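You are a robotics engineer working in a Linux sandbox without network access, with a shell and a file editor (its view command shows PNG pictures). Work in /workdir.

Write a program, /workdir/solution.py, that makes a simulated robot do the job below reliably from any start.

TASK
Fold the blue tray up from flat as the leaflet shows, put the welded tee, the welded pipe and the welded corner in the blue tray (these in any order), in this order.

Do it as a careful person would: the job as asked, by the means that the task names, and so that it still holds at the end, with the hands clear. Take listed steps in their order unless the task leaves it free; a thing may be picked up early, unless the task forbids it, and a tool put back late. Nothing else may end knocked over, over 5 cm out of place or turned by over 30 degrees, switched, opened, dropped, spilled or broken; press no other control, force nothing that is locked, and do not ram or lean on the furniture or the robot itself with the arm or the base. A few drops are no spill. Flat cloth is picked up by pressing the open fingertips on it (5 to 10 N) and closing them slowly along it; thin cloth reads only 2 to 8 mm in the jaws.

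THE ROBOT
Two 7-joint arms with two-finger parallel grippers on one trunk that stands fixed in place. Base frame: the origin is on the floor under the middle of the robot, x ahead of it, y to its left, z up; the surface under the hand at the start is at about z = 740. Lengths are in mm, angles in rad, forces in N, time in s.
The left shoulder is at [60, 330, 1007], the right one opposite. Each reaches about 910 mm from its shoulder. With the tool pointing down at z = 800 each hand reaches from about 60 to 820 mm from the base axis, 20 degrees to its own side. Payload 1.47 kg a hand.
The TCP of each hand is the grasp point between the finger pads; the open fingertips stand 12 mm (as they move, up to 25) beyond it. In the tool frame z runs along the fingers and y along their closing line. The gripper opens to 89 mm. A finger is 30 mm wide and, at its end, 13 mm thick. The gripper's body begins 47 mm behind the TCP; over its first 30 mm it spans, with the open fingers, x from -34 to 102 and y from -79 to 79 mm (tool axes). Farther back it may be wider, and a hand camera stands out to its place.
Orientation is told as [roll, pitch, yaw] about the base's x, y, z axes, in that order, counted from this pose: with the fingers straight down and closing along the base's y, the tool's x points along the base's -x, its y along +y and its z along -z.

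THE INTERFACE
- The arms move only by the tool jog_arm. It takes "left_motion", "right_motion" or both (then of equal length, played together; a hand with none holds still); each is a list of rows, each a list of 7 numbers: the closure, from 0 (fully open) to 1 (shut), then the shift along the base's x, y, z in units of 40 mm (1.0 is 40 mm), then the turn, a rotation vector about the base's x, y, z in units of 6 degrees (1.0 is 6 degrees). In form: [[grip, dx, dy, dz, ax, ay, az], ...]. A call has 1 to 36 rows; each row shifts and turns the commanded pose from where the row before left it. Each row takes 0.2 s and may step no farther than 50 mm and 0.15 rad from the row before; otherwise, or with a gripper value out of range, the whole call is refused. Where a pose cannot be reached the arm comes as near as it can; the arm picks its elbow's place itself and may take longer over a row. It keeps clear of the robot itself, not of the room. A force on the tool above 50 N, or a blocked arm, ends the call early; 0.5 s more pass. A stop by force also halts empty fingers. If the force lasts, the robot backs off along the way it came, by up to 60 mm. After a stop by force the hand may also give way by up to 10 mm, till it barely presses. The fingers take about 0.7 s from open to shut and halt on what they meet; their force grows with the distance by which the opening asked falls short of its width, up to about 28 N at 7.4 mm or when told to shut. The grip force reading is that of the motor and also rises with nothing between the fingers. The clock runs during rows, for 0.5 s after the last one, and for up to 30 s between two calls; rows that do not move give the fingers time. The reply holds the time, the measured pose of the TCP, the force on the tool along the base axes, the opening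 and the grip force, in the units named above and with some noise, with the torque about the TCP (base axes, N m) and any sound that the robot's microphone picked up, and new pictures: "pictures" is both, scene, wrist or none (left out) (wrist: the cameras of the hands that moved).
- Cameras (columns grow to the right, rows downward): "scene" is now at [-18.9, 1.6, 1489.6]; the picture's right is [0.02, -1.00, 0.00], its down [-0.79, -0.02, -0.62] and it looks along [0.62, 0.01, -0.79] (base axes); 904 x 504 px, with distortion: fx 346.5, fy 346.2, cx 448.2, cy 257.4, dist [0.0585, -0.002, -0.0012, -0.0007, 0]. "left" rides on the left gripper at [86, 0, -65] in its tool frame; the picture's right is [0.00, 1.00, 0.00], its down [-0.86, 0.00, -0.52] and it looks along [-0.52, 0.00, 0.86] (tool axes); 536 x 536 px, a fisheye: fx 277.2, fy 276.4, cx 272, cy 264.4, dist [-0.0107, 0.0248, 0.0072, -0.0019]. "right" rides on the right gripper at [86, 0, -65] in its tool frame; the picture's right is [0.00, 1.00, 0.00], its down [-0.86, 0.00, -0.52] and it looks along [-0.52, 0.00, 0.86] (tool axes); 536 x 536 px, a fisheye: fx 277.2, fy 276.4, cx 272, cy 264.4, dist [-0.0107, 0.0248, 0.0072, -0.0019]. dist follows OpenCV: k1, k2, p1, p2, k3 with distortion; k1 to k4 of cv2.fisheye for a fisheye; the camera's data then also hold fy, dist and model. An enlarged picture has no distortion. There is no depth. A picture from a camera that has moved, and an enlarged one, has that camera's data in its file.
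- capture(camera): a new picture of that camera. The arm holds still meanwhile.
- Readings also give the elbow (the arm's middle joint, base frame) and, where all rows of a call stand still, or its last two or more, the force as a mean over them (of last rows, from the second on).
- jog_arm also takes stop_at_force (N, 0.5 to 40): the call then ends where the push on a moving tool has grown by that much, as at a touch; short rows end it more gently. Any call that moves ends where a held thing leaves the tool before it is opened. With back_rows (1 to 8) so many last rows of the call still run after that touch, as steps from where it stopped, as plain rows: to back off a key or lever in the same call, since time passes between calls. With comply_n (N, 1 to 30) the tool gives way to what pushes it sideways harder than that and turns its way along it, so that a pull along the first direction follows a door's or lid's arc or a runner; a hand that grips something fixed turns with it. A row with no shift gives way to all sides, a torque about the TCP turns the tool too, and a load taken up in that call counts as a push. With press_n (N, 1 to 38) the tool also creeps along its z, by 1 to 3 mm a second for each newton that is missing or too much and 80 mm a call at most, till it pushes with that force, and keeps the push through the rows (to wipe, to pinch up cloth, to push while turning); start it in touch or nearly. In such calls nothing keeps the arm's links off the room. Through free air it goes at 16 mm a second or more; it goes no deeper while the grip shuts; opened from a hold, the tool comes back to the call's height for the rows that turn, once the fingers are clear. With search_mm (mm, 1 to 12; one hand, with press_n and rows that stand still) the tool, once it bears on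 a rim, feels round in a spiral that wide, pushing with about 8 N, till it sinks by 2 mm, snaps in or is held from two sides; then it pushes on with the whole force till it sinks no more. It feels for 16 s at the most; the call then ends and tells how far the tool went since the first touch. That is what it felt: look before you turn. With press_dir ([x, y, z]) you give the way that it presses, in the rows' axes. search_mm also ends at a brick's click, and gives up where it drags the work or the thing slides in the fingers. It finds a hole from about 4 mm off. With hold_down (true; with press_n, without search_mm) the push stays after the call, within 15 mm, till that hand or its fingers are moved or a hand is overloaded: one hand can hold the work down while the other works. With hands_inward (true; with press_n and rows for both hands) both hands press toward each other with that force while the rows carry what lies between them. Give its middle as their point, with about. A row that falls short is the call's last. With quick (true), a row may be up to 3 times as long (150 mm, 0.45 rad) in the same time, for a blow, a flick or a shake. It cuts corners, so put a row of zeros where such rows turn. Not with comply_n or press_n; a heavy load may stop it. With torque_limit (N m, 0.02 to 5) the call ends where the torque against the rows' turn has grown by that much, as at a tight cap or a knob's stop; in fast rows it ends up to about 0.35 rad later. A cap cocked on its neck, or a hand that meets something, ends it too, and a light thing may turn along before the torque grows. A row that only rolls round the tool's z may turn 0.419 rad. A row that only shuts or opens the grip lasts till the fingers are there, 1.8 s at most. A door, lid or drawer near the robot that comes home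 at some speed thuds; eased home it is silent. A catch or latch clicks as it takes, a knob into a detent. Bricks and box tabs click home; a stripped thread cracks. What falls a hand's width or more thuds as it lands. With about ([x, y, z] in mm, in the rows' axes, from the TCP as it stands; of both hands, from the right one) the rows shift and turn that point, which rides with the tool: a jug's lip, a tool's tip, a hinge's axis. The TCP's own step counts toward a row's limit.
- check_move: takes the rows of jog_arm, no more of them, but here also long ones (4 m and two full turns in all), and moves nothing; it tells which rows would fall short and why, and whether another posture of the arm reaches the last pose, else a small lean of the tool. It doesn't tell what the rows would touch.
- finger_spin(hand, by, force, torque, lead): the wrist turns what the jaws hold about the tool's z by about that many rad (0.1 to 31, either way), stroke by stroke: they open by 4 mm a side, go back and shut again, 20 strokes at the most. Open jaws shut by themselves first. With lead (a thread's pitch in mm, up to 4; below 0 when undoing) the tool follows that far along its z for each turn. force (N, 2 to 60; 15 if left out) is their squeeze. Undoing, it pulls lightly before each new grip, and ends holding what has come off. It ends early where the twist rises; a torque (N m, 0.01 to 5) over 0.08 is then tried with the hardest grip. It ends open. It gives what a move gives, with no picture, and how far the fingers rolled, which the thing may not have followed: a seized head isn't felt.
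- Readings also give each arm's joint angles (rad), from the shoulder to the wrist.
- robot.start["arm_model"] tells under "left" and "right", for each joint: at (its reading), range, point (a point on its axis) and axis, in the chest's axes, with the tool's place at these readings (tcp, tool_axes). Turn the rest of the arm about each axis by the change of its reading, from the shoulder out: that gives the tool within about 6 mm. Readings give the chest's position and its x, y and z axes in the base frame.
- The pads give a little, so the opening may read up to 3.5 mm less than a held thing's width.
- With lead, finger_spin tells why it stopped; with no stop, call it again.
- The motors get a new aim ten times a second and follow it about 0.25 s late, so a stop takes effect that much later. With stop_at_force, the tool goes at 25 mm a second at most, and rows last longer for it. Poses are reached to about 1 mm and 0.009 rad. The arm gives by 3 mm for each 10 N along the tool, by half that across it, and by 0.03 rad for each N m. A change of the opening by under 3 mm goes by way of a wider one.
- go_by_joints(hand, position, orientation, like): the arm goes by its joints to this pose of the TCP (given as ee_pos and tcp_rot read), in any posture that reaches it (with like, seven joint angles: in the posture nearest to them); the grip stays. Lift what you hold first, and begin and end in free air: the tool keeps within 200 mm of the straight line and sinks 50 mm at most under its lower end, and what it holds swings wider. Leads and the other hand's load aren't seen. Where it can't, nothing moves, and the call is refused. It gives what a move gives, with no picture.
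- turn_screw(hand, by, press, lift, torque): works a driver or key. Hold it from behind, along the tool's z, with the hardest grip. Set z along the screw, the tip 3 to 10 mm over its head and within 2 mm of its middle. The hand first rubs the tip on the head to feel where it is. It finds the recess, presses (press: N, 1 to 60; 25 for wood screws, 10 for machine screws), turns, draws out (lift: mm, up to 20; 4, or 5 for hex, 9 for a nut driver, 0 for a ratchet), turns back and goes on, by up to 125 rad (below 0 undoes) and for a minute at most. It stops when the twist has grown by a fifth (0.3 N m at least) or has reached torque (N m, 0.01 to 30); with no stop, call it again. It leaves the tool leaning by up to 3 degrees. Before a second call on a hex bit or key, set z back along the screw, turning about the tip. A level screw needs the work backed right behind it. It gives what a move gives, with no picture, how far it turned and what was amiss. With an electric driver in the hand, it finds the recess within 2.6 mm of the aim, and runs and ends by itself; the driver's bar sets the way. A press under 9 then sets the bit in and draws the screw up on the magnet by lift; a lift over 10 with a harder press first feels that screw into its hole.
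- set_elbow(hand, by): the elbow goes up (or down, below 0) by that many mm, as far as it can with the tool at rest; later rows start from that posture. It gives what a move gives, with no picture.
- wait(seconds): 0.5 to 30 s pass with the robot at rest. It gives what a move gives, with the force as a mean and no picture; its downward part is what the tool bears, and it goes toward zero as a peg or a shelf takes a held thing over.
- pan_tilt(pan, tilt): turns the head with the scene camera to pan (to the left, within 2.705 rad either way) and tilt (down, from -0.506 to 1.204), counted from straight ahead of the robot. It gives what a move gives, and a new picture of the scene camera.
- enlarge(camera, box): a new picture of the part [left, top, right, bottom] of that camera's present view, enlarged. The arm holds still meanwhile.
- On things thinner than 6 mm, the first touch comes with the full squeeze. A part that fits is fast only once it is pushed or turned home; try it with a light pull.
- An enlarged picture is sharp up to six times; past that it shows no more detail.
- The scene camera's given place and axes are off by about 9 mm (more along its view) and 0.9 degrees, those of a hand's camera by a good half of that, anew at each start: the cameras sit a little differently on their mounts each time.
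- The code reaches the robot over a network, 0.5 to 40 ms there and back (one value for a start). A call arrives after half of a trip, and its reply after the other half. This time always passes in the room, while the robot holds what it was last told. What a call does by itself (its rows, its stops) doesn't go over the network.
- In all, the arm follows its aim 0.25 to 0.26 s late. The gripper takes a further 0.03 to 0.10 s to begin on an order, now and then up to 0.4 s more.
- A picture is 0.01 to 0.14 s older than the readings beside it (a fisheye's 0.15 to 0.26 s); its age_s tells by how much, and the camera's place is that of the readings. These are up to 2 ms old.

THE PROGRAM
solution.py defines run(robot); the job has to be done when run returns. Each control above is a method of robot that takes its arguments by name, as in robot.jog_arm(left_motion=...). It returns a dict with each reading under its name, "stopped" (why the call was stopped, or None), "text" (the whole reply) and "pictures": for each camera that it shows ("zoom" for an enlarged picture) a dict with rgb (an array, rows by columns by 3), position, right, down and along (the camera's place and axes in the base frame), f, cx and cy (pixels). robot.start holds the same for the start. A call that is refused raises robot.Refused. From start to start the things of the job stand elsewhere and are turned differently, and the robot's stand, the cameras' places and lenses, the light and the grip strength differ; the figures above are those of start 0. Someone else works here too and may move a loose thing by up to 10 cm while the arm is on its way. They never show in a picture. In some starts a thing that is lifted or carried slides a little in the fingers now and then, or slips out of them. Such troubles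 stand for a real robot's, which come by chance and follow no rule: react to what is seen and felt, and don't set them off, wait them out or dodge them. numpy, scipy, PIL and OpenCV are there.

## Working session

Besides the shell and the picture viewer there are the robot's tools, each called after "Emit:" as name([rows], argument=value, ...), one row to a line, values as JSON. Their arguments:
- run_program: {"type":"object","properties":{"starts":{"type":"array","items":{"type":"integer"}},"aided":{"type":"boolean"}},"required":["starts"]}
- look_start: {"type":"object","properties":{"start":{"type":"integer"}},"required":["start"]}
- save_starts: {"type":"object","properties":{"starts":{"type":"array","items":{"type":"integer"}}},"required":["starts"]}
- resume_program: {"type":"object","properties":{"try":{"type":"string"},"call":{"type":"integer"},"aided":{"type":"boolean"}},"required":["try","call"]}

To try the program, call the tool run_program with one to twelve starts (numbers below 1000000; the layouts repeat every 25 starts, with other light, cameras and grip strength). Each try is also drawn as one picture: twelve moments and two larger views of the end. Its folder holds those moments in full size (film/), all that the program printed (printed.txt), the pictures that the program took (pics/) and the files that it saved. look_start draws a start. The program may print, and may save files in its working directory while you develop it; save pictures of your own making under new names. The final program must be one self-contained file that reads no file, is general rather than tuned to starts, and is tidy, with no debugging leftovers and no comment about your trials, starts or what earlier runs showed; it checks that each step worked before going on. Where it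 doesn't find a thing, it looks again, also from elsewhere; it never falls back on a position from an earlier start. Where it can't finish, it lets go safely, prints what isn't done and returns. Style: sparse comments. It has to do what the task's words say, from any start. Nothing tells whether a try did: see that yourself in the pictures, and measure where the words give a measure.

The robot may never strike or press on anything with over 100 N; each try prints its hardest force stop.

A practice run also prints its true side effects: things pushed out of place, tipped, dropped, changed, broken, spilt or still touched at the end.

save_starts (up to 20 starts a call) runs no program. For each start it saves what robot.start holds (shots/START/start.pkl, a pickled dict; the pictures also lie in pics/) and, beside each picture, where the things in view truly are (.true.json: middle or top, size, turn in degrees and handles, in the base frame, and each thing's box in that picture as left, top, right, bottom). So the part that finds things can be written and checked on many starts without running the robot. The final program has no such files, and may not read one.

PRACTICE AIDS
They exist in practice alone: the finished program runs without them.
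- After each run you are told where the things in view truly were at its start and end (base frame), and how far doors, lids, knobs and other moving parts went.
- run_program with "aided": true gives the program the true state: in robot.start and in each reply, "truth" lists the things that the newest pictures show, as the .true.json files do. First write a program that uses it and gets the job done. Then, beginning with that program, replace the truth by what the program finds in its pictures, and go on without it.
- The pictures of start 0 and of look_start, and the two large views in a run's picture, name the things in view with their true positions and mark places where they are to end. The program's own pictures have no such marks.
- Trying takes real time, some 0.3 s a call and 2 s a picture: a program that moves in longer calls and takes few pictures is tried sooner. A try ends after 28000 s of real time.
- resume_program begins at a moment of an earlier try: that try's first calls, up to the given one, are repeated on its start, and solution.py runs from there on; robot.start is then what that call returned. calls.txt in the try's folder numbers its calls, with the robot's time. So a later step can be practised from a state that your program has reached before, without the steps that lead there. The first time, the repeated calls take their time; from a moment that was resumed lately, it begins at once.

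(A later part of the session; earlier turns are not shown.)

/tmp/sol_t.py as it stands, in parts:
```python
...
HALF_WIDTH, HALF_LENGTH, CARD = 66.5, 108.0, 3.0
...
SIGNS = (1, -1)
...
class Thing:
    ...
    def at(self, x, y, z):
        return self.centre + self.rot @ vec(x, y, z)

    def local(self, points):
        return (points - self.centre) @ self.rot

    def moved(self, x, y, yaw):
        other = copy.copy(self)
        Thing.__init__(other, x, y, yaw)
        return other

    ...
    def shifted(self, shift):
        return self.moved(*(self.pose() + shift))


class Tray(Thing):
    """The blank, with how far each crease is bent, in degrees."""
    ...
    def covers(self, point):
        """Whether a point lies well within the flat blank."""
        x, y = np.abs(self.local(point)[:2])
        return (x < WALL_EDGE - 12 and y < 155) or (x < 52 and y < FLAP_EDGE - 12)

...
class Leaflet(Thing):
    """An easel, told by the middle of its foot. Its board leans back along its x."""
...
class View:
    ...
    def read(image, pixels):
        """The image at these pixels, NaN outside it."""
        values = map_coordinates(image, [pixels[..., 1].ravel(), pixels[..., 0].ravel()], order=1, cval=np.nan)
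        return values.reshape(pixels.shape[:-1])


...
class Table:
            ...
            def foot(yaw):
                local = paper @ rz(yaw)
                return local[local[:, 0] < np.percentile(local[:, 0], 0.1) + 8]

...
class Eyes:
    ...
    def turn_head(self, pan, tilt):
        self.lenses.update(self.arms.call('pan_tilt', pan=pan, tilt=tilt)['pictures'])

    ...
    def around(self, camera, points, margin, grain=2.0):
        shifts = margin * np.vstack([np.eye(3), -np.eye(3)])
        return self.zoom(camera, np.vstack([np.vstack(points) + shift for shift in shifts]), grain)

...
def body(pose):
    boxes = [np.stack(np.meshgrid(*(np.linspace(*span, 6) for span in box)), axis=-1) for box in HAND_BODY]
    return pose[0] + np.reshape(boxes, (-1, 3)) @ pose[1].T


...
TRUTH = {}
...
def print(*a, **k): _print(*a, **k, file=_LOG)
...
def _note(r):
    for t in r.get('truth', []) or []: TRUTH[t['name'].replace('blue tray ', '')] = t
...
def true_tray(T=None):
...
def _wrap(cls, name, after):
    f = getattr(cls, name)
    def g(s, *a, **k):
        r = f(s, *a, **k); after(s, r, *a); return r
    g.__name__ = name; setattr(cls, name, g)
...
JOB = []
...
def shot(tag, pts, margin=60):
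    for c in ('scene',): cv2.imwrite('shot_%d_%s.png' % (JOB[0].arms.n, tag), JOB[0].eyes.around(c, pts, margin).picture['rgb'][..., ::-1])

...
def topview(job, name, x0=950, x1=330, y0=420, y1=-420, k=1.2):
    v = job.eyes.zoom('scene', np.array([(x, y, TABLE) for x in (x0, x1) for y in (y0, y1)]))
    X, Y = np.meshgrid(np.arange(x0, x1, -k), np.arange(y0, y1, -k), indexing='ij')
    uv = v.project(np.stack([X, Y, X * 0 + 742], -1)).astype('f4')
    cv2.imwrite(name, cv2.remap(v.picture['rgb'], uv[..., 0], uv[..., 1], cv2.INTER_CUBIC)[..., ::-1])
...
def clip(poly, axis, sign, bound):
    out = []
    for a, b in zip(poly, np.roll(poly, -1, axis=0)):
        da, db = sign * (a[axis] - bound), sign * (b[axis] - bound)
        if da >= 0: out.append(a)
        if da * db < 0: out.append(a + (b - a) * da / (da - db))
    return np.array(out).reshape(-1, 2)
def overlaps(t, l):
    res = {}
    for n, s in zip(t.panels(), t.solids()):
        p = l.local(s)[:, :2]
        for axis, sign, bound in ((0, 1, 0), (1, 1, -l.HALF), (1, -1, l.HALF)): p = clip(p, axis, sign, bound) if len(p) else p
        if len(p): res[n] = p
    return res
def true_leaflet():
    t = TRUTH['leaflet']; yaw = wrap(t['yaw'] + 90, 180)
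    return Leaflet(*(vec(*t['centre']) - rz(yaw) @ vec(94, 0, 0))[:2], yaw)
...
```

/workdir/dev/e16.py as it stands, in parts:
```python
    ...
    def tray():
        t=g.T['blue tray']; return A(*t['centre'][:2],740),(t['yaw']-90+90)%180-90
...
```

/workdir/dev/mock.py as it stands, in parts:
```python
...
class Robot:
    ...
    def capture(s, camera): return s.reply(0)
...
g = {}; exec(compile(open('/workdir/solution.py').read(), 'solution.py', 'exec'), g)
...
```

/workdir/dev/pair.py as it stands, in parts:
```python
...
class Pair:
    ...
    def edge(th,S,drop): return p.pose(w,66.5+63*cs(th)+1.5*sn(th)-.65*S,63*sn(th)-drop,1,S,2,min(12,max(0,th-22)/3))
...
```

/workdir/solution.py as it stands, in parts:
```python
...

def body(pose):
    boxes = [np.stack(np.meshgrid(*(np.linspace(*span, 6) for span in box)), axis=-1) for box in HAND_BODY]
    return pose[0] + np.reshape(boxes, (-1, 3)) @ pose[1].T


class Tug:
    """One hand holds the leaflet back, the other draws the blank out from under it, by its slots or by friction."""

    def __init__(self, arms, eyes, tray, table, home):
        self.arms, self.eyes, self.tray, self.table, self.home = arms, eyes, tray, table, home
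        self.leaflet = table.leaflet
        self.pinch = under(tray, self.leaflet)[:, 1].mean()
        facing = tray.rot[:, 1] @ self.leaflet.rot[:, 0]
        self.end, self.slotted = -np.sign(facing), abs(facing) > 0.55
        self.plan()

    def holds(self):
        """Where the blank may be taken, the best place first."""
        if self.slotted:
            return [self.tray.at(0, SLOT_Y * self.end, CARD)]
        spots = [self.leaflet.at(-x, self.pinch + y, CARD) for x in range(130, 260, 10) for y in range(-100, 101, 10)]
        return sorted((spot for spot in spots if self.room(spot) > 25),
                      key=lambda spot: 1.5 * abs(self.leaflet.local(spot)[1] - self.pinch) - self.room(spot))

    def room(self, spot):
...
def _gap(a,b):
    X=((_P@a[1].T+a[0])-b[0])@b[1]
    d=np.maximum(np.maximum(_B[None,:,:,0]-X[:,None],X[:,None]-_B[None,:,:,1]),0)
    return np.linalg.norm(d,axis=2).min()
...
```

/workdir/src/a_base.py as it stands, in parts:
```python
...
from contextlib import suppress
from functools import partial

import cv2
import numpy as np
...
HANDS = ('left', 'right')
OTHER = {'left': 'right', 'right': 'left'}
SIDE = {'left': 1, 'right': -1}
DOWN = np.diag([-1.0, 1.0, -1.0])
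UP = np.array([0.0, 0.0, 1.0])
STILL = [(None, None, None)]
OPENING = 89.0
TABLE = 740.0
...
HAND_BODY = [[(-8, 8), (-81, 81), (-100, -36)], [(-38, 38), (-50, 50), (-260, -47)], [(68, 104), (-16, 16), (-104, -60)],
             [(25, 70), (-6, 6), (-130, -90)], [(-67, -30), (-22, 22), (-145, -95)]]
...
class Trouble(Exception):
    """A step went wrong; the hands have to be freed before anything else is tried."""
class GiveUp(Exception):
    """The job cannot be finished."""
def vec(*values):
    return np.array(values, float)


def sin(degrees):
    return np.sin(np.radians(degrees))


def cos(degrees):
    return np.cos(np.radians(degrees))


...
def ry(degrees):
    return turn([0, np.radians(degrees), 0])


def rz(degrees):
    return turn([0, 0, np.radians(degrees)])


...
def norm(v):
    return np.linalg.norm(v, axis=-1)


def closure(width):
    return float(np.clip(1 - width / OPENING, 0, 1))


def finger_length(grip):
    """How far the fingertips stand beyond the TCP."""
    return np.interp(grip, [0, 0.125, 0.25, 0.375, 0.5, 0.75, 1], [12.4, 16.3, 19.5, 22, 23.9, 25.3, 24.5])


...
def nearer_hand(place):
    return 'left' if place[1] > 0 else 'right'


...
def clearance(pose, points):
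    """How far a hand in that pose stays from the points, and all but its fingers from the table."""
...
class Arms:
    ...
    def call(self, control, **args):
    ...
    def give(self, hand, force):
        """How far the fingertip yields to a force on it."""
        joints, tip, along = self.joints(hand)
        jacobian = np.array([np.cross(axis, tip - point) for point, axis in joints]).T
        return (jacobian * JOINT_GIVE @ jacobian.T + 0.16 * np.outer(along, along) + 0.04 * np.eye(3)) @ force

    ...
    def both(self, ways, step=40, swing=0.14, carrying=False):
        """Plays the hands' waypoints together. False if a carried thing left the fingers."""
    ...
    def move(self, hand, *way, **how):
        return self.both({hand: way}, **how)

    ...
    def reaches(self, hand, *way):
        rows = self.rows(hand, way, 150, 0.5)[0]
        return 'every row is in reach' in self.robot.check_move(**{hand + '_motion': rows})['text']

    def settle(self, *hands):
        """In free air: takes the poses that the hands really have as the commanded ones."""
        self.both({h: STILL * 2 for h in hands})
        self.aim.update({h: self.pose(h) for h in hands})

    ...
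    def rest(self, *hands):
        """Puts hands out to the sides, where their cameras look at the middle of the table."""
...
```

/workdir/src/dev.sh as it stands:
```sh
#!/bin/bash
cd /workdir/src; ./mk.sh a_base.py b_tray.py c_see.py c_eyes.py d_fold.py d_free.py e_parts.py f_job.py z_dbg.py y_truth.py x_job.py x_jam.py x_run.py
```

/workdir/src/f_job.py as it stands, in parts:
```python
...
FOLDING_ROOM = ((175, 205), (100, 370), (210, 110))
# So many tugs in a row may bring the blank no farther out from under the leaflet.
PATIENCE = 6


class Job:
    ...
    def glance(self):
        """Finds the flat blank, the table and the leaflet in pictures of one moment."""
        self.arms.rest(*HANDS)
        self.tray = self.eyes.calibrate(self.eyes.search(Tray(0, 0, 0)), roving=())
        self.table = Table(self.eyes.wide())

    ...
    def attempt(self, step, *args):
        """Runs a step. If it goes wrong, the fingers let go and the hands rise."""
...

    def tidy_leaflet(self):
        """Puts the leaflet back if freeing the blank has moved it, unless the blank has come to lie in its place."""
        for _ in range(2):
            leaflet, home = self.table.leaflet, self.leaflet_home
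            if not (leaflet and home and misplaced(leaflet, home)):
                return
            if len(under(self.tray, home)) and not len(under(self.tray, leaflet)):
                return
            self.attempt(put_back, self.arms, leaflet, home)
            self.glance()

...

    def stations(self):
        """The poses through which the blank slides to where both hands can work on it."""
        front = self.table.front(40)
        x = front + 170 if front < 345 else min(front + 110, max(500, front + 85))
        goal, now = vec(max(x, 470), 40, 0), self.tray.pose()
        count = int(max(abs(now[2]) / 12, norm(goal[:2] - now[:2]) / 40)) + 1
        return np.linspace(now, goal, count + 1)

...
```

```bash
cd /workdir/runs; f(){ awk -v a=$2 -v b=$3 '$1>=a && $1<=b' $1/trace.txt | cut -d'|' -f1 | sed -E 's/ +/ /g; s/\[ /[/g' | cut -c1-150; }; echo 54; f 094_start54 17 33; echo 50; f 094_start50 40 53; echo 68; f 094_start68 18 44
```

```text
54
18 jog_ l [498.5 46.6 42.5] [-0.2 0.2 0.2] w55.8 r [778.2 -69.3 32.5] [0.3 0.1 -0.7] w88.6 
20 jog_ l [497.3 47.7 43.7] [-0.5 0.2 0.5] w55.8 r [778.2 -69.3 32.5] [0.9 0.5 0.3] w88.6 
22 jog_ l [484.3 56.1 28.7] [0.4 0. 9.5] w56.8 r [777.5 -69.2 33.1] [-1.4 -0.2 1.4] w88.6 
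23 wait l [483.6 56. 27.8] [-1.1 0.3 9. ] w57.6 r [777.4 -69.5 32.4] [-0.6 0.2 0.5] w88.6 
24 jog_ l [479. 54.4 27. ] [2.7 -0.5 11.8] w58.5 r [777. -68.1 32.7] [-0.1 0.8 0.2] w88.6 
25 wait l [477.2 54.5 26. ] [-1.3 1.9 15.2] w59.3 r [777.1 -68.2 32.7] [-0.3 -0.2 0.4] w88.6 
26 jog_ l [472.2 51.6 25.2] [2.7 -1.5 4.7] w59.3 r [777. -68.1 32.7] [0.3 0.1 0.2] w88.6 
27 wait l [470.3 51.2 23.7] [0.9 -1. 7.3] w61.0 r [777.3 -68.1 32.4] [-0.4 0.2 1.1] w88.6 
28 jog_ l [464.9 51.8 21.9] [4.3 -1.7 12.7] w62.2 r [777.1 -68.2 32.7] [-1.9 -0.2 1.3] w88.6 
29 wait l [462.8 52.3 19.3] [0.6 -1.5 7.5] w62.4 r [777.2 -68.2 32.3] [-2.4 0.1 1.3] w88.6 
30 jog_ l [457.2 52.2 16.2] [3.4 -0.5 17.2] w63.7 r [777. -68.1 32.8] [-0.7 -0.6 0.1] w88.6 
31 wait l [455.5 52.3 14.4] [2.4 -1.1 9.7] w63.7 r [777.8 -68.1 32.9] [-2.8 -0.8 3.2] w88.6 
32 jog_ l [456.4 52.9 14. ] [0.7 -2.6 5. ] w63.1 r [777.6 -68.5 31.9] [-0.9 -0.1 1.7] w88.6 
33 wait l [456.3 53.4 13.9] [0.1 -1.8 4.1] w64.1 r [777.5 -68. 33.5] [0. 0.8 -0.7] w88.6 
50
40 jog_ l [752.2 35.2 31.2] [-12.8 -0.7 4.7] w89.3 r [537.4 41.8 26.1] [20.8 -5.1 38.3] w58.1 
41 wait l [751.9 34.9 31.1] [-11.9 -0.3 4. ] w89.3 r [537.2 41.9 26. ] [19.8 -5.2 38.2] w58.7 
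42 jog_ l [751.9 34.9 31. ] [-11.7 0.1 5.2] w89.3 r [534.8 42.1 25.6] [19.9 -4.8 36.8] w58.7 
43 wait l [751.8 34.9 31. ] [-11.2 -0.2 4.4] w89.3 r [534.6 42.2 25.5] [20.1 -5.6 38.1] w58.7 
44 jog_ l [751.8 34.9 31. ] [-11.6 -0.2 3.7] w89.3 r [531.9 42.8 25.3] [19.4 -6. 35.7] w58.7 
45 wait l [751.8 34.9 31. ] [-12.4 0.3 4.7] w89.6 r [531.5 43. 25.3] [18.2 -5.4 38.2] w58.7 
46 jog_ l [751.8 34.8 31. ] [-12.6 0.1 5.3] w89.6 r [528.1 44. 24.6] [19.6 -6.5 36.4] w58.7 
47 wait l [751.8 34.8 31. ] [-13.8 -0.3 4.7] w89.6 r [527.2 44.2 24. ] [18.8 -5.1 36.4] w58.9 
48 jog_ l [751.8 34.8 30.9] [-12.6 0.3 5.5] w89.6 r [523.2 45. 23.4] [18.3 -4.8 36. ] w58.9 
49 wait l [751.8 34.8 30.9] [-13.2 0.7 6.1] w89.6 r [521.5 45.5 22.3] [15.4 -5.1 34.9] w59.5 
50 jog_ l [752.2 35.1 30.9] [-12.3 0.5 5.6] w89.6 r [513.9 47.6 19.5] [15.8 -4.1 33.9] w60.8 
51 wait l [756.9 38.9 28. ] [-0.9 0.1 -1.2] w88.9 r [505. 49.3 7.2] [9.7 2.1 17.6] w62.0 
52 jog_ l [755. 34.6 32.8] [-0.3 0.4 0.1] w88.9 r [505.1 49.5 7.1] [-0.3 -3.1 11.7] w62.0 
53 wait l [755. 34.9 32.5] [0.8 -0.5 0.5] w88.9 r [505.1 49.5 7.1] [-0.2 -1.8 12. ] w62.0 
68
18 jog_ l [706.9 21.4 32.6] [-1.6 0.5 0.5] w88.9 r [471.5 4.3 43.7] [0.3 0.5 0.3] w56.1 
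20 jog_ l [706.8 21.3 32.6] [-0.9 0.2 0. ] w88.9 r [471.5 4.7 43.5] [-0.1 0.9 -0.2] w56.1 
22 jog_ l [704.2 19.6 32.3] [-5.3 -0.1 1.5] w89.0 r [464.5 -1.7 29.1] [9. 4.4 9. ] w56.1 
23 wait l [704. 19.3 32.3] [-5.6 -0.1 1.4] w89.0 r [464.3 -1.8 29.1] [9. 3.9 7.6] w56.1 
24 jog_ l [703.2 20.5 32.3] [-7.9 -1.2 1.4] w89.4 r [463. -2.6 28.8] [15.8 5. 14.5] w56.8 
25 wait l [702.9 20.4 32.2] [-9. -1.3 3.3] w89.4 r [462.6 -2.7 28.8] [14.6 5.1 15. ] w56.8 
26 jog_ l [702.8 20.5 32.1] [-10.9 -1.6 5.4] w89.4 r [456. -2.8 28.1] [13.7 1.9 21.8] w57.9 
27 wait l [702.8 20.6 32. ] [-12.1 -2.2 5.5] w89.4 r [455.7 -2.8 27.9] [14.3 1.9 20.7] w57.9 
28 jog_ l [702.8 20.6 31.9] [-14.2 -1.9 7.8] w90.2 r [451.1 -2.7 27.7] [15.5 1.2 22. ] w58.6 
29 wait l [702.8 20.6 31.9] [-14.1 -2.4 8.6] w90.2 r [451.1 -2.7 27.6] [14.3 0.6 23.2] w58.6 
30 jog_ l [702.8 20.6 31.9] [-15.9 -1.1 8.6] w90.2 r [447.7 -2.3 27.6] [17.3 -0.5 24.3] w59.3 
31 wait l [702.8 20.5 31.9] [-15.9 -2.9 8.2] w90.2 r [447.6 -2.2 27.6] [16.5 -1.1 25.5] w59.3 
32 jog_ l [702.8 20.9 31.6] [-15.9 -3. 8.1] w90.2 r [443. -2.2 27.5] [18.1 -0.4 25.7] w59.3 
33 wait l [702.8 21. 31.5] [-16. -1.6 8.4] w90.2 r [442.9 -2.1 27.4] [16.7 -0.8 24.8] w59.3 
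34 jog_ l [702.8 21. 31.5] [-16.2 -3. 8.1] w90.2 r [439.1 -2. 27.1] [18.4 -1.2 28. ] w59.6 
35 wait l [702.8 21. 31.5] [-16. -2.7 8.4] w90.2 r [439. -2. 27.1] [18.6 0.1 28.4] w59.6 
36 jog_ l [702.7 21. 31.5] [-16.2 -2.8 8.8] w90.2 r [432.8 -1.4 27.3] [17.3 -1.8 24.7] w59.6 
37 wait l [702.7 20.9 31.5] [-16.2 -2.7 7.6] w90.2 r [432.5 -1.4 27.2] [16.9 -2. 24.3] w59.1 
38 jog_ l [702.7 21. 31.5] [-17.4 -2.8 8. ] w90.2 r [427.7 -1.5 27.1] [18.3 0.8 25.8] w59.1 
39 wait l [702.7 20.9 31.5] [-16.2 -2.7 7.9] w90.2 r [427.6 -1.5 27. ] [18. -0.8 26.2] w59.1 
40 jog_ l [702.7 21. 31.4] [-16.1 -3. 7.1] w90.2 r [422.1 -1.2 27.3] [16.9 -0.5 25.5] w59.7 
41 wait l [702.6 21.1 31.4] [-17.4 -3.1 8. ] w90.2 r [421.8 -1.2 27. ] [16.8 -0.7 24.8] w59.3 
42 jog_ l [702.6 21.1 31.3] [-17.9 -2.6 8.7] w90.0 r [416.5 -1.3 27.2] [17.2 -0.5 25.1] w59.3 
43 wait l [702.6 21.1 31.3] [-17.7 -1.4 8.5] w90.0 r [416.4 -1.3 27.2] [16.5 -0.8 26.7] w59.3 
44 jog_ l [702.6 21.1 31.3] [-16.5 -2.7 8.4] w90.0 r [410.9 -0.8 26.9] [15.9 -3. 25.1] w59.7 
```

```bash
cd /workdir; cat dev/tops.py; python3 dev/tops.py 094_start68 094_start54
```

```text
import sys, glob, cv2, numpy as np
rows = []
for d in sys.argv[1:]:
    ims = [cv2.resize(cv2.imread(f), None, None, .45, .45, cv2.INTER_AREA) for f in sorted(glob.glob('/workdir/runs/%s/top*.png' % d))]
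    rows.append([ims[i] for i in sorted({0, len(ims) // 3, 2 * len(ims) // 3, len(ims) - 1})])
n = max(map(len, rows))
cv2.imwrite('/tmp/tops.png', np.vstack([np.hstack(r + [r[0] * 0] * (n - len(r))) for r in rows]))
```

```bash
cd /workdir/src; cp d_free.py ../dev/d_free_094.py; cat > d_free.py <<'E'


def under(tray, leaflet):
    """The flat blank's rim points that lie behind the leaflet's foot, or nearly so, in the leaflet's axes."""
    points = leaflet.local(Tray(*tray.pose()).points())
    return points[(points[:, 0] > -5) & (np.abs(points[:, 1]) < leaflet.HALF + 5)]


def apart(leaflet, other, mm, degrees):
    middles = [easel.at(Leaflet.DEPTH / 2, 0, 0) for easel in (leaflet, other)]
    return norm(middles[0] - middles[1]) > mm or abs(leaflet.yaw - other.yaw) > degrees


def between(leaflet, goal):
    """The leaflet at short steps on its way to a goal."""
    count = int(norm((goal.pose() - leaflet.pose()) * (1, 1, 4)) / 6) + 2
    return [leaflet.moved(*pose) for pose in np.linspace(leaflet.pose(), goal.pose(), count)]


class Edge:
    """A hand whose fingers lean toward a yaw, told by the middle of their lowest edge."""

    def __init__(self, arms, hand, yaw, lean, width, camera_above=True):
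        self.arms, self.hand, self.yaw, self.grip = arms, hand, yaw, closure(width)
        self.tilt = ry(-lean) @ rz(180 * camera_above) @ DOWN
        self.corner = vec(-15 if camera_above else 15, 0, finger_length(self.grip))

    def pose(self, point, drawn_back=0, turned=0):
        rot = rz(self.yaw + turned) @ self.tilt
        return point - rot @ (self.corner + UP * drawn_back), rot, self.grip

    def where(self):
        place, rot = self.arms.pose(self.hand)
        return place + rot @ self.corner

    def force(self):
        return self.arms.force(self.hand)

    def corrected(self, change):
        """The way to an aim that changes the force on the edge by so much."""
        step = -0.8 * self.arms.give(self.hand, change)
        place, rot = self.arms.aim[self.hand]
        return [self.pose(place + rot @ self.corner + step * min(1, 12 / (norm(step) + 0.1)))]

    def turning_point(self):
        """A waypoint at which the wrist is halfway round to the pose with the camera above."""
        return vec(540, 330 * SIDE[self.hand], 960), rz(100 * SIDE[self.hand]) @ DOWN, self.grip


class Catch:
    """The blank caught under the leaflet's foot. One hand pins the blank, the other can push the leaflet off it."""

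    def __init__(self, arms, tray, leaflet):
        self.arms, self.tray, self.leaflet = arms, tray, leaflet
        depths, places, _ = under(tray, leaflet).T
        self.line = np.clip(np.average(places, weights=(depths + 6) ** 3), -180, 180)
        self.fence = Edge(arms, nearer_hand(self.post(0, 0)), leaflet.yaw, 35, OPENING)
        hand = OTHER[self.fence.hand]
        self.pin = Edge(arms, hand, -50 * SIDE[hand], 25, 44, camera_above=False)
        spots = [(x, y) for x in range(150, 280, 10) for y in range(-100, 101, 10)]
        x, y = max(spots, key=lambda spot: self.room(*spot) - 0.6 * abs(spot[1]) - 0.1 * spot[0])
        self.spot = leaflet.at(-x, self.line + y, CARD)

    def room(self, x, y):
        """How far the blank can creep under fingers set down x before the foot and y beside the line."""
        ring = [vec(25 * cos(a), 25 * sin(a), 0) for a in range(0, 360, 45)]
        return next((d for d in range(0, 60, 5)
                     if not all(self.tray.covers(self.leaflet.at(-x - d, self.line + y, 0) + p) for p in ring)), 60)

    def post(self, gap, height):
        return self.leaflet.at(-gap, np.clip(self.line, -148, 148), height)

    def bear(self, seconds, changes):
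        """Changes the forces on the hands and lets them settle. False if a jolt came between."""
        try:
            self.arms.both({edge.hand: edge.corrected(change) for edge, change in changes}, step=4)
        except Trouble:
            return False
        if self.arms.call('wait', seconds=seconds)['stopped']:
            self.arms.aim.update({edge.hand: self.arms.pose(edge.hand) for edge, _ in changes})
            return False
        return True

    def pin_down(self, force):
        arms, pin = self.arms, self.pin
        arms.move(pin.hand, pin.pose(self.spot, 130), pin.pose(self.spot, 20))
        arms.settle(pin.hand)
        arms.move(pin.hand, pin.pose(self.spot - arms.give(pin.hand, UP * force)), step=6)

    def unpin(self):
        pin = self.pin
        for _ in range(3):
            self.bear(0.5, [(pin, UP * 3 - pin.force())])
        place = vec(*pin.where()[:2], TABLE + 8)
        self.arms.move(pin.hand, pin.pose(place, 10), step=8)
        self.arms.move(pin.hand, pin.pose(place, 130))

    def drag(self, goal):
        """Slides the blank under the fingertips so that the leaflet, if it comes along, arrives at the goal."""
        arms, pin, leaflet = self.arms, self.pin, self.leaflet
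        self.pin_down(22)
        sink, spot = arms.give(pin.hand, UP * 22), leaflet.local(self.spot)
        arms.move(pin.hand, *[pin.pose(easel.at(*spot) - sink, 0, easel.yaw - leaflet.yaw) for easel in between(leaflet, goal)])
        pin.yaw += goal.yaw - leaflet.yaw
        self.unpin()

    def push(self, home):
        """Leans on the leaflet's foot till the leaflet, with the blank or without, is a little past its home."""
        arms, pin, fence, axes = self.arms, self.pin, self.fence, self.leaflet.rot
        arms.move(fence.hand, fence.turning_point(), fence.pose(self.post(30, 150)), fence.pose(self.post(25, 14)))
        self.pin_down(25)
        until, most = arms.state['clock'] + 900, PUSH
        while arms.state['clock'] < until and home.local(fence.where())[0] < 25 and pin.where()[2] > TABLE - 9:
            force, off = fence.force() @ axes, (fence.where() - self.post(0, 14)) @ axes
            push = min(most, 8 - force[0])
            change = vec(-push, 0.5 * off[1], 0.5 * (push + off[2])) - force
            press = np.clip(min(PRESS, 16 + most) - pin.force()[2], -10, 10)
            size = max(norm(change), abs(press))
            calm = self.bear(0.5 if size > 5 else 5 if size > 3 else 20, [(fence, axes @ change), (pin, UP * press)])
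            most = min(PUSH, most + 1) if calm else max(12, most - 6)
        for _ in range(3):
            self.bear(0.5, [(fence, -fence.force()), (pin, UP * (20 - pin.force()[2]))])
        arms.move(fence.hand, fence.pose(fence.where(), 25), step=10)
        self.unpin()
        arms.rest(pin.hand)
        arms.move(fence.hand, fence.pose(self.post(40, 150)))


def put_back(arms, leaflet, home):
    """Slides the leaflet, held lightly between its board's side edges."""
    def poses(hand, easel, *spots):
        return [edges[hand].pose(easel.at(x, (Leaflet.HALF + 13 + gap) * SIDE[hand], z), 0, easel.yaw) for x, gap, z in spots]

    edges, ways = {}, {}
    for hand in HANDS:
        for lean in 45, 55, 65:
            edges[hand] = Edge(arms, hand, 0, lean, 0)
            ways[hand] = [edges[hand].turning_point(), *poses(hand, leaflet, (-30, 30, 120), (34, 30, 50))]
            if arms.reaches(hand, *ways[hand], *poses(hand, leaflet, (40, 0, 14))):
                break
    for hand in HANDS:
        arms.move(hand, *ways[hand])
    arms.settle(*HANDS)
    arms.both({hand: poses(hand, leaflet, (34, 25, 14), (34, -6, 14)) for hand in HANDS}, step=6)
    arms.both({hand: [poses(hand, easel, (34, -6, 14))[0] for easel in between(leaflet, home)] + STILL * 2 for hand in HANDS})
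    arms.both({hand: poses(hand, home, (34, 15, 16)) for hand in HANDS}, step=4)
    arms.both({hand: poses(hand, home, (34, 25, 60), (-50, 30, 130)) for hand in HANDS})
E
python3 - <<'E'
s=open('f_job.py').read()
i=s.index('    def tidy_leaflet'); j=s.index('    def stations')
s=s[:i]+'''    def caught(self):
        """How deep the blank reaches under the leaflet; None if it lies clear of it."""
        points = under(self.tray, self.table.leaflet) if self.table.leaflet else ()
        return points[:, 0].max() if len(points) else None

    def tidy_leaflet(self):
        """Puts the leaflet back if freeing the blank has moved it, unless the blank has come to lie in its place."""
        for _ in range(3):
            leaflet, home = self.table.leaflet, self.leaflet_home
            if not (leaflet and home and apart(leaflet, home, 30, 12)):
                return
            if self.caught() is not None:
                self.attempt(Catch(self.arms, self.tray, leaflet).drag, home)
            elif not len(under(self.tray, home)):
                self.attempt(put_back, self.arms, leaflet, home)
            self.glance()

    def free_blank(self):
        """If the blank is caught under the leaflet: draws both nearer and pushes the leaflet back, while that gains."""
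        self.glance()
        least, idle, drags = np.inf, 0, 0
        while (depth := self.caught()) is not None:
            leaflet = self.table.leaflet
            home = self.leaflet_home = self.leaflet_home or leaflet
            near = home.shifted(-28 * home.rot[:, 0])
            if depth < least - 3:
                least, idle = depth, 0
            if idle >= PATIENCE or self.arms.state['clock'] > LONGEST:
                self.tidy_leaflet()
                raise GiveUp('the blank stays caught under the leaflet')
            catch = Catch(self.arms, self.tray, leaflet)
            if drags == 0 or drags < 3 and apart(leaflet, near, 25, 6):
                self.attempt(catch.drag, near)
                drags += 1
            else:
                self.attempt(catch.push, home)
                idle, drags = idle + 1, 0
            self.glance()
        self.tidy_leaflet()

'''+s[j:]
s=s.replace('''# So many tugs in a row may bring the blank no farther out from under the leaflet.
PATIENCE = 6
''','''# Freeing the blank is given up after so many pushes without gain, or so many seconds.
PATIENCE, LONGEST = 6, 14000
''')
open('f_job.py','w').write(s)
E
cat > x_run.py <<'E'
PUSH, PRESS, CAP, EVERY = 27, 38, 500, 60
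LAST = [-99, 0]
def truth_now(job):
    if not TRUTH: return None, None
    TRUTH.pop('leaflet', None); _note(job.arms.robot.capture(camera='scene'))
    return true_tray(), true_leaflet() if 'leaflet' in TRUTH else None
def state(t, l): return '' if not t else ' '.join(['T %d %d %d' % (*t.centre[:2], t.yaw)] + ['%s=%.0f' % (k[0], v) for k, v in t.bend.items() if abs(v) > 6] + (['L %d %d %d' % (*l.centre[:2], l.yaw)] + ['%s:%.0f@%.0f' % (n[0][0], p[:, 0].max(), p[:, 1].mean()) for n, p in overlaps(t, l).items()] if l else []))
def WATCH_TUG(g, end=''):
    arms = g.arms; sunk = g.pin.where()[2] < TABLE - 9 and not LAST[1]
    if sunk: LAST[1] = 1; shot('sunk', [g.pin.where()], 70); cv2.imwrite('sunk_hand.png', JOB[0].eyes.around(g.pin.hand, [g.pin.where()], 60).picture['rgb'][..., ::-1])
    if arms.state['clock'] < LAST[0] + EVERY and not sunk: return
    LAST[0] = arms.state['clock']
    t, l = truth_now(JOB[0]); I = lambda v: np.round(v).astype(int); L = g.leaflet
    print('  ', arms.n, 't=%.0f' % arms.state['clock'], 'P', I((t or g.tray).local(g.pin.where())), I(g.pin.force() @ L.rot), 'F', I(JOB[0].leaflet_home.local(g.fence.where())), I(g.fence.force() @ L.rot), state(t, l), end)
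    if arms.state['clock'] > CAP + 300: raise Trouble('dev cap')
_wrap(Catch, 'bear', lambda s, r, *a: WATCH_TUG(s))
def _gl(job, r):
    l = job.table.leaflet; LAST[0] = job.arms.state['clock'] - EVERY + 50
    print('==', job.arms.n, 't=%.0f' % job.arms.state['clock'], state(Tray(*job.tray.pose()), l), '| true', state(truth_now(job)[0], None))
    topview(job, 'top%04d.png' % job.arms.n)
_wrap(Job, 'glance', _gl)
def MAIN(robot):
    global LONGEST
    LONGEST = CAP
    job = Job(robot); job.arms.rest(*HANDS); job.eyes.turn_head(0, 0.9)
    try: job.free_blank(); print('FREE')
    except GiveUp as e: print(e)
E
./dev.sh; cd ..; timeout 500 python3 dev/mock.py 091_start9 200 14
```

```text
== 55 t=37 T 575 137 -36 L 749 94 5 e:25@97 i:33@194 | true T 564 167 -44
>> 56 drag
== 76 t=52 T 575 116 -38 L 750 65 3 e:23@96 i:34@193 | true T 564 167 -44
>> 77 push
   !! hand gap 0 at 78
  File "solution.py", line 197, in move
    return self.both({hand: way}, **how)
           ~~~~~~~~~^^^^^^^^^^^^^^^^^^^^
  File "solution.py", line 1603, in _both2
    if worst<3: raise RuntimeError('hands would meet')
                ^^^^^^^^^^^^^^^^^^^^^^^^^^^^^^^^^^^^^^
RuntimeError: hands would meet
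```

```bash
cd /tmp/mock; cat > /tmp/cl.py <<'E'
import os; os.chdir('/tmp/mock')
exec(open('/workdir/solution.py').read())
f=Edge(None,'left',0,35,89)
for yaw,lean in ((50,25),(30,25),(30,30),(0,30),(50,35),(70,30),(90,30)):
    p=Edge(None,'right',yaw,lean,44,False); row=[]
    for x in (130,150,170,190,210):
        g=[_gap(p.pose(vec(750-x,0,743)+o,d),f.pose(vec(750-gap,0,754))) for gap,d,o in ((0,0,0),(25,0,0),(25,20,0),(25,60,vec(0,-110,0)))]
        row.append('%d:%s'%(x,np.round(g).astype(int)))
    _print(yaw,lean,*row)
E
python3 /tmp/cl.py
```

```text
50 25 130:[ 0  0  0 47] 150:[ 0  0  0 47] 170:[ 2  0  0 50] 190:[19  0  0 59] 210:[39 15 15 71]
30 25 130:[ 0  0  0 33] 150:[ 0  0  0 41] 170:[ 7  0  0 44] 190:[24  2  1 52] 210:[43 19 20 65]
30 30 130:[ 0  0  0 44] 150:[ 1  0  0 51] 170:[18  0  0 56] 190:[36 13 14 67] 210:[54 32 31 81]
0 30 130:[ 0  0  0 10] 150:[11  0  0 24] 170:[28  7  7 42] 190:[46 24 24 52] 210:[63 41 41 67]
50 35 130:[ 0  0  0 73] 150:[ 3  0  0 75] 170:[20  0  0 82] 190:[36 16 16 92] 210:[ 51  32  34 105]
70 30 130:[ 0  0  0 64] 150:[ 0  0  0 71] 170:[ 0  0  0 74] 190:[12  0  0 81] 210:[29  9  9 88]
90 30 130:[ 0  0  0 58] 150:[ 0  0  0 65] 170:[ 0  0  0 70] 190:[ 0  0  0 74] 210:[ 9  0  0 81]
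```

```bash
cd /workdir/src; python3 - <<'E'
s=open('d_free.py').read()
i=s.index('class Catch'); j=s.index('    def post(')
s=s[:i]+'''def body(pose):
    boxes = [np.stack(np.meshgrid(*(np.linspace(*span, 6) for span in box)), axis=-1) for box in HAND_BODY]
    return pose[0] + np.reshape(boxes, (-1, 3)) @ pose[1].T


class Catch:
    """The blank caught under the leaflet's foot. One hand pins the blank, the other can push the leaflet off it."""

    def __init__(self, arms, tray, leaflet):
        self.arms, self.tray, self.leaflet = arms, tray, leaflet
        depths, places, _ = under(tray, leaflet).T
        self.line = np.clip(np.average(places, weights=(depths + 6) ** 3), -180, 180)
        self.fence = Edge(arms, nearer_hand(self.post(0, 0)), leaflet.yaw, 35, OPENING)
        self.pin = Edge(arms, OTHER[self.fence.hand], leaflet.yaw, 33, 44, camera_above=False)
        spots = {leaflet_spot: self.room(leaflet.at(*leaflet_spot, CARD)) - 0.5 * abs(leaflet_spot[1] - self.line)
                 for leaflet_spot in ((-x, self.line + y) for x in range(150, 280, 10) for y in range(-120, 121, 10))}
        self.spots = [leaflet.at(*spot, CARD) for spot in sorted(spots, key=spots.get, reverse=True)]

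    def room(self, spot):
        """How far the blank can creep away under the fingers on a spot."""
        return next((d for d in range(0, 55, 5) if not all(
            self.tray.covers(spot + self.leaflet.rot @ vec(-d, 33 * s, 0)) for s in SIGNS)), 55) or -999

'''+s[j:]
i=s.index('    def pin_down'); j=s.index('def put_back')
s=s[:i]+'''    def way_to(self, spot):
        return self.pin.pose(spot + (0, 120 * SIDE[self.pin.hand], 0), 90), self.pin.pose(spot, 25)

    def pin_down(self, force):
        """Presses on the best spot that the other hand leaves free, and returns it."""
        arms, pin = self.arms, self.pin
        other = body(arms.pose(self.fence.hand))
        for spot, turned in product(self.spots[:40], (15, 30, 0)):
            pin.yaw = self.leaflet.yaw - turned * SIDE[pin.hand]
            way = self.way_to(spot)
            if self.room(spot) > 10 and clearance(way[-1], other) > 8 and arms.reaches(pin.hand, *way, pin.pose(spot)):
                arms.move(pin.hand, *way)
                arms.settle(pin.hand)
                arms.move(pin.hand, pin.pose(spot - arms.give(pin.hand, UP * force)), step=6)
                return spot
        raise Trouble('no place to pin the blank')

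    def unpin(self):
        for _ in range(3):
            self.bear(0.5, [(self.pin, UP * 3 - self.pin.force())])
        self.arms.move(self.pin.hand, *self.way_to(vec(*self.pin.where()[:2], TABLE + CARD))[::-1], step=20)

    def drag(self, goal):
        """Slides the blank under the fingertips so that the leaflet, if it comes along, arrives at the goal."""
        arms, pin, leaflet = self.arms, self.pin, self.leaflet
        spot = leaflet.local(self.pin_down(22))
        sink = arms.give(pin.hand, UP * 22)
        arms.move(pin.hand, *[pin.pose(easel.at(*spot) - sink, 0, easel.yaw - leaflet.yaw) for easel in between(leaflet, goal)])
        pin.yaw += goal.yaw - leaflet.yaw
        self.unpin()

    def push(self, home):
        """Leans on the leaflet's foot till the leaflet, with the blank or without, is a little past its home."""
        arms, pin, fence, axes = self.arms, self.pin, self.fence, self.leaflet.rot
        arms.move(fence.hand, fence.turning_point(), fence.pose(self.post(30, 150)), fence.pose(self.post(30, 14)))
        arms.move(fence.hand, fence.pose(self.post(6, 14)), step=8)
        room = self.room(self.pin_down(25))
        stop = min(20, home.local(fence.where())[0] + room + 15)
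        until, most = arms.state['clock'] + 900, PUSH
        while arms.state['clock'] < until and home.local(fence.where())[0] < stop and pin.where()[2] > TABLE - 9:
            force, off = fence.force() @ axes, (fence.where() - self.post(0, 14)) @ axes
            push = min(most, 8 - force[0])
            change = vec(-push, 0.5 * off[1], 0.5 * (push + off[2])) - force
            press = np.clip(min(PRESS, 16 + most) - pin.force()[2], -10, 10)
            size = max(norm(change), abs(press))
            calm = self.bear(0.5 if size > 5 else 5 if size > 3 else 20, [(fence, axes @ change), (pin, UP * press)])
            most = min(PUSH, most + 1) if calm else max(12, most - 6)
        for _ in range(3):
            self.bear(0.5, [(fence, -fence.force()), (pin, UP * (20 - pin.force()[2]))])
        place = fence.where() - axes[:, 0] * 25
        self.unpin()
        arms.move(fence.hand, fence.pose(place), fence.pose(place + UP * 140), fence.turning_point())


'''+s[j:]
open('d_free.py','w').write(s)
s=open('a_base.py').read()
s=s.replace('from functools import partial\n','from functools import partial\nfrom itertools import product\n')
open('a_base.py','w').write(s)
E
./dev.sh; cd ..; timeout 500 python3 dev/mock.py 091_start9 200 10
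```

```text
   81 t=55 P [-39  60 -19] [-31   3  15] F [ -6 145  20] [21 -2 15] T 564 167 -44 
== 104 t=72 T 575 138 -36 L 751 122 6 e:23@68 i:35@165 | true T 564 167 -44
>> 105 drag
== 124 t=86 T 575 120 -39 L 749 67 3 e:24@97 i:35@193 | true T 564 167 -44
>> 125 drag
== 144 t=100 T 576 141 -36 L 750 95 4 e:24@97 i:33@194 | true T 564 167 -44
>> 145 drag
== 164 t=113 T 575 121 -39 L 749 67 3 e:24@97 i:34@194 | true T 564 167 -44
>> 165 push
```

```bash
cd /workdir; ls -d runs/09[4-9]*; head -3 src/x_run.py; grep -c "def pin_down" solution.py; python3 -m py_compile solution.py && echo ok
```

```text
runs/094_start26
runs/094_start35
runs/094_start36
runs/094_start50
runs/094_start54
runs/094_start59
runs/094_start64
runs/094_start68
PUSH, PRESS, CAP, EVERY = 27, 38, 500, 60
LAST = [-99, 0]
def truth_now(job):
1
ok
```

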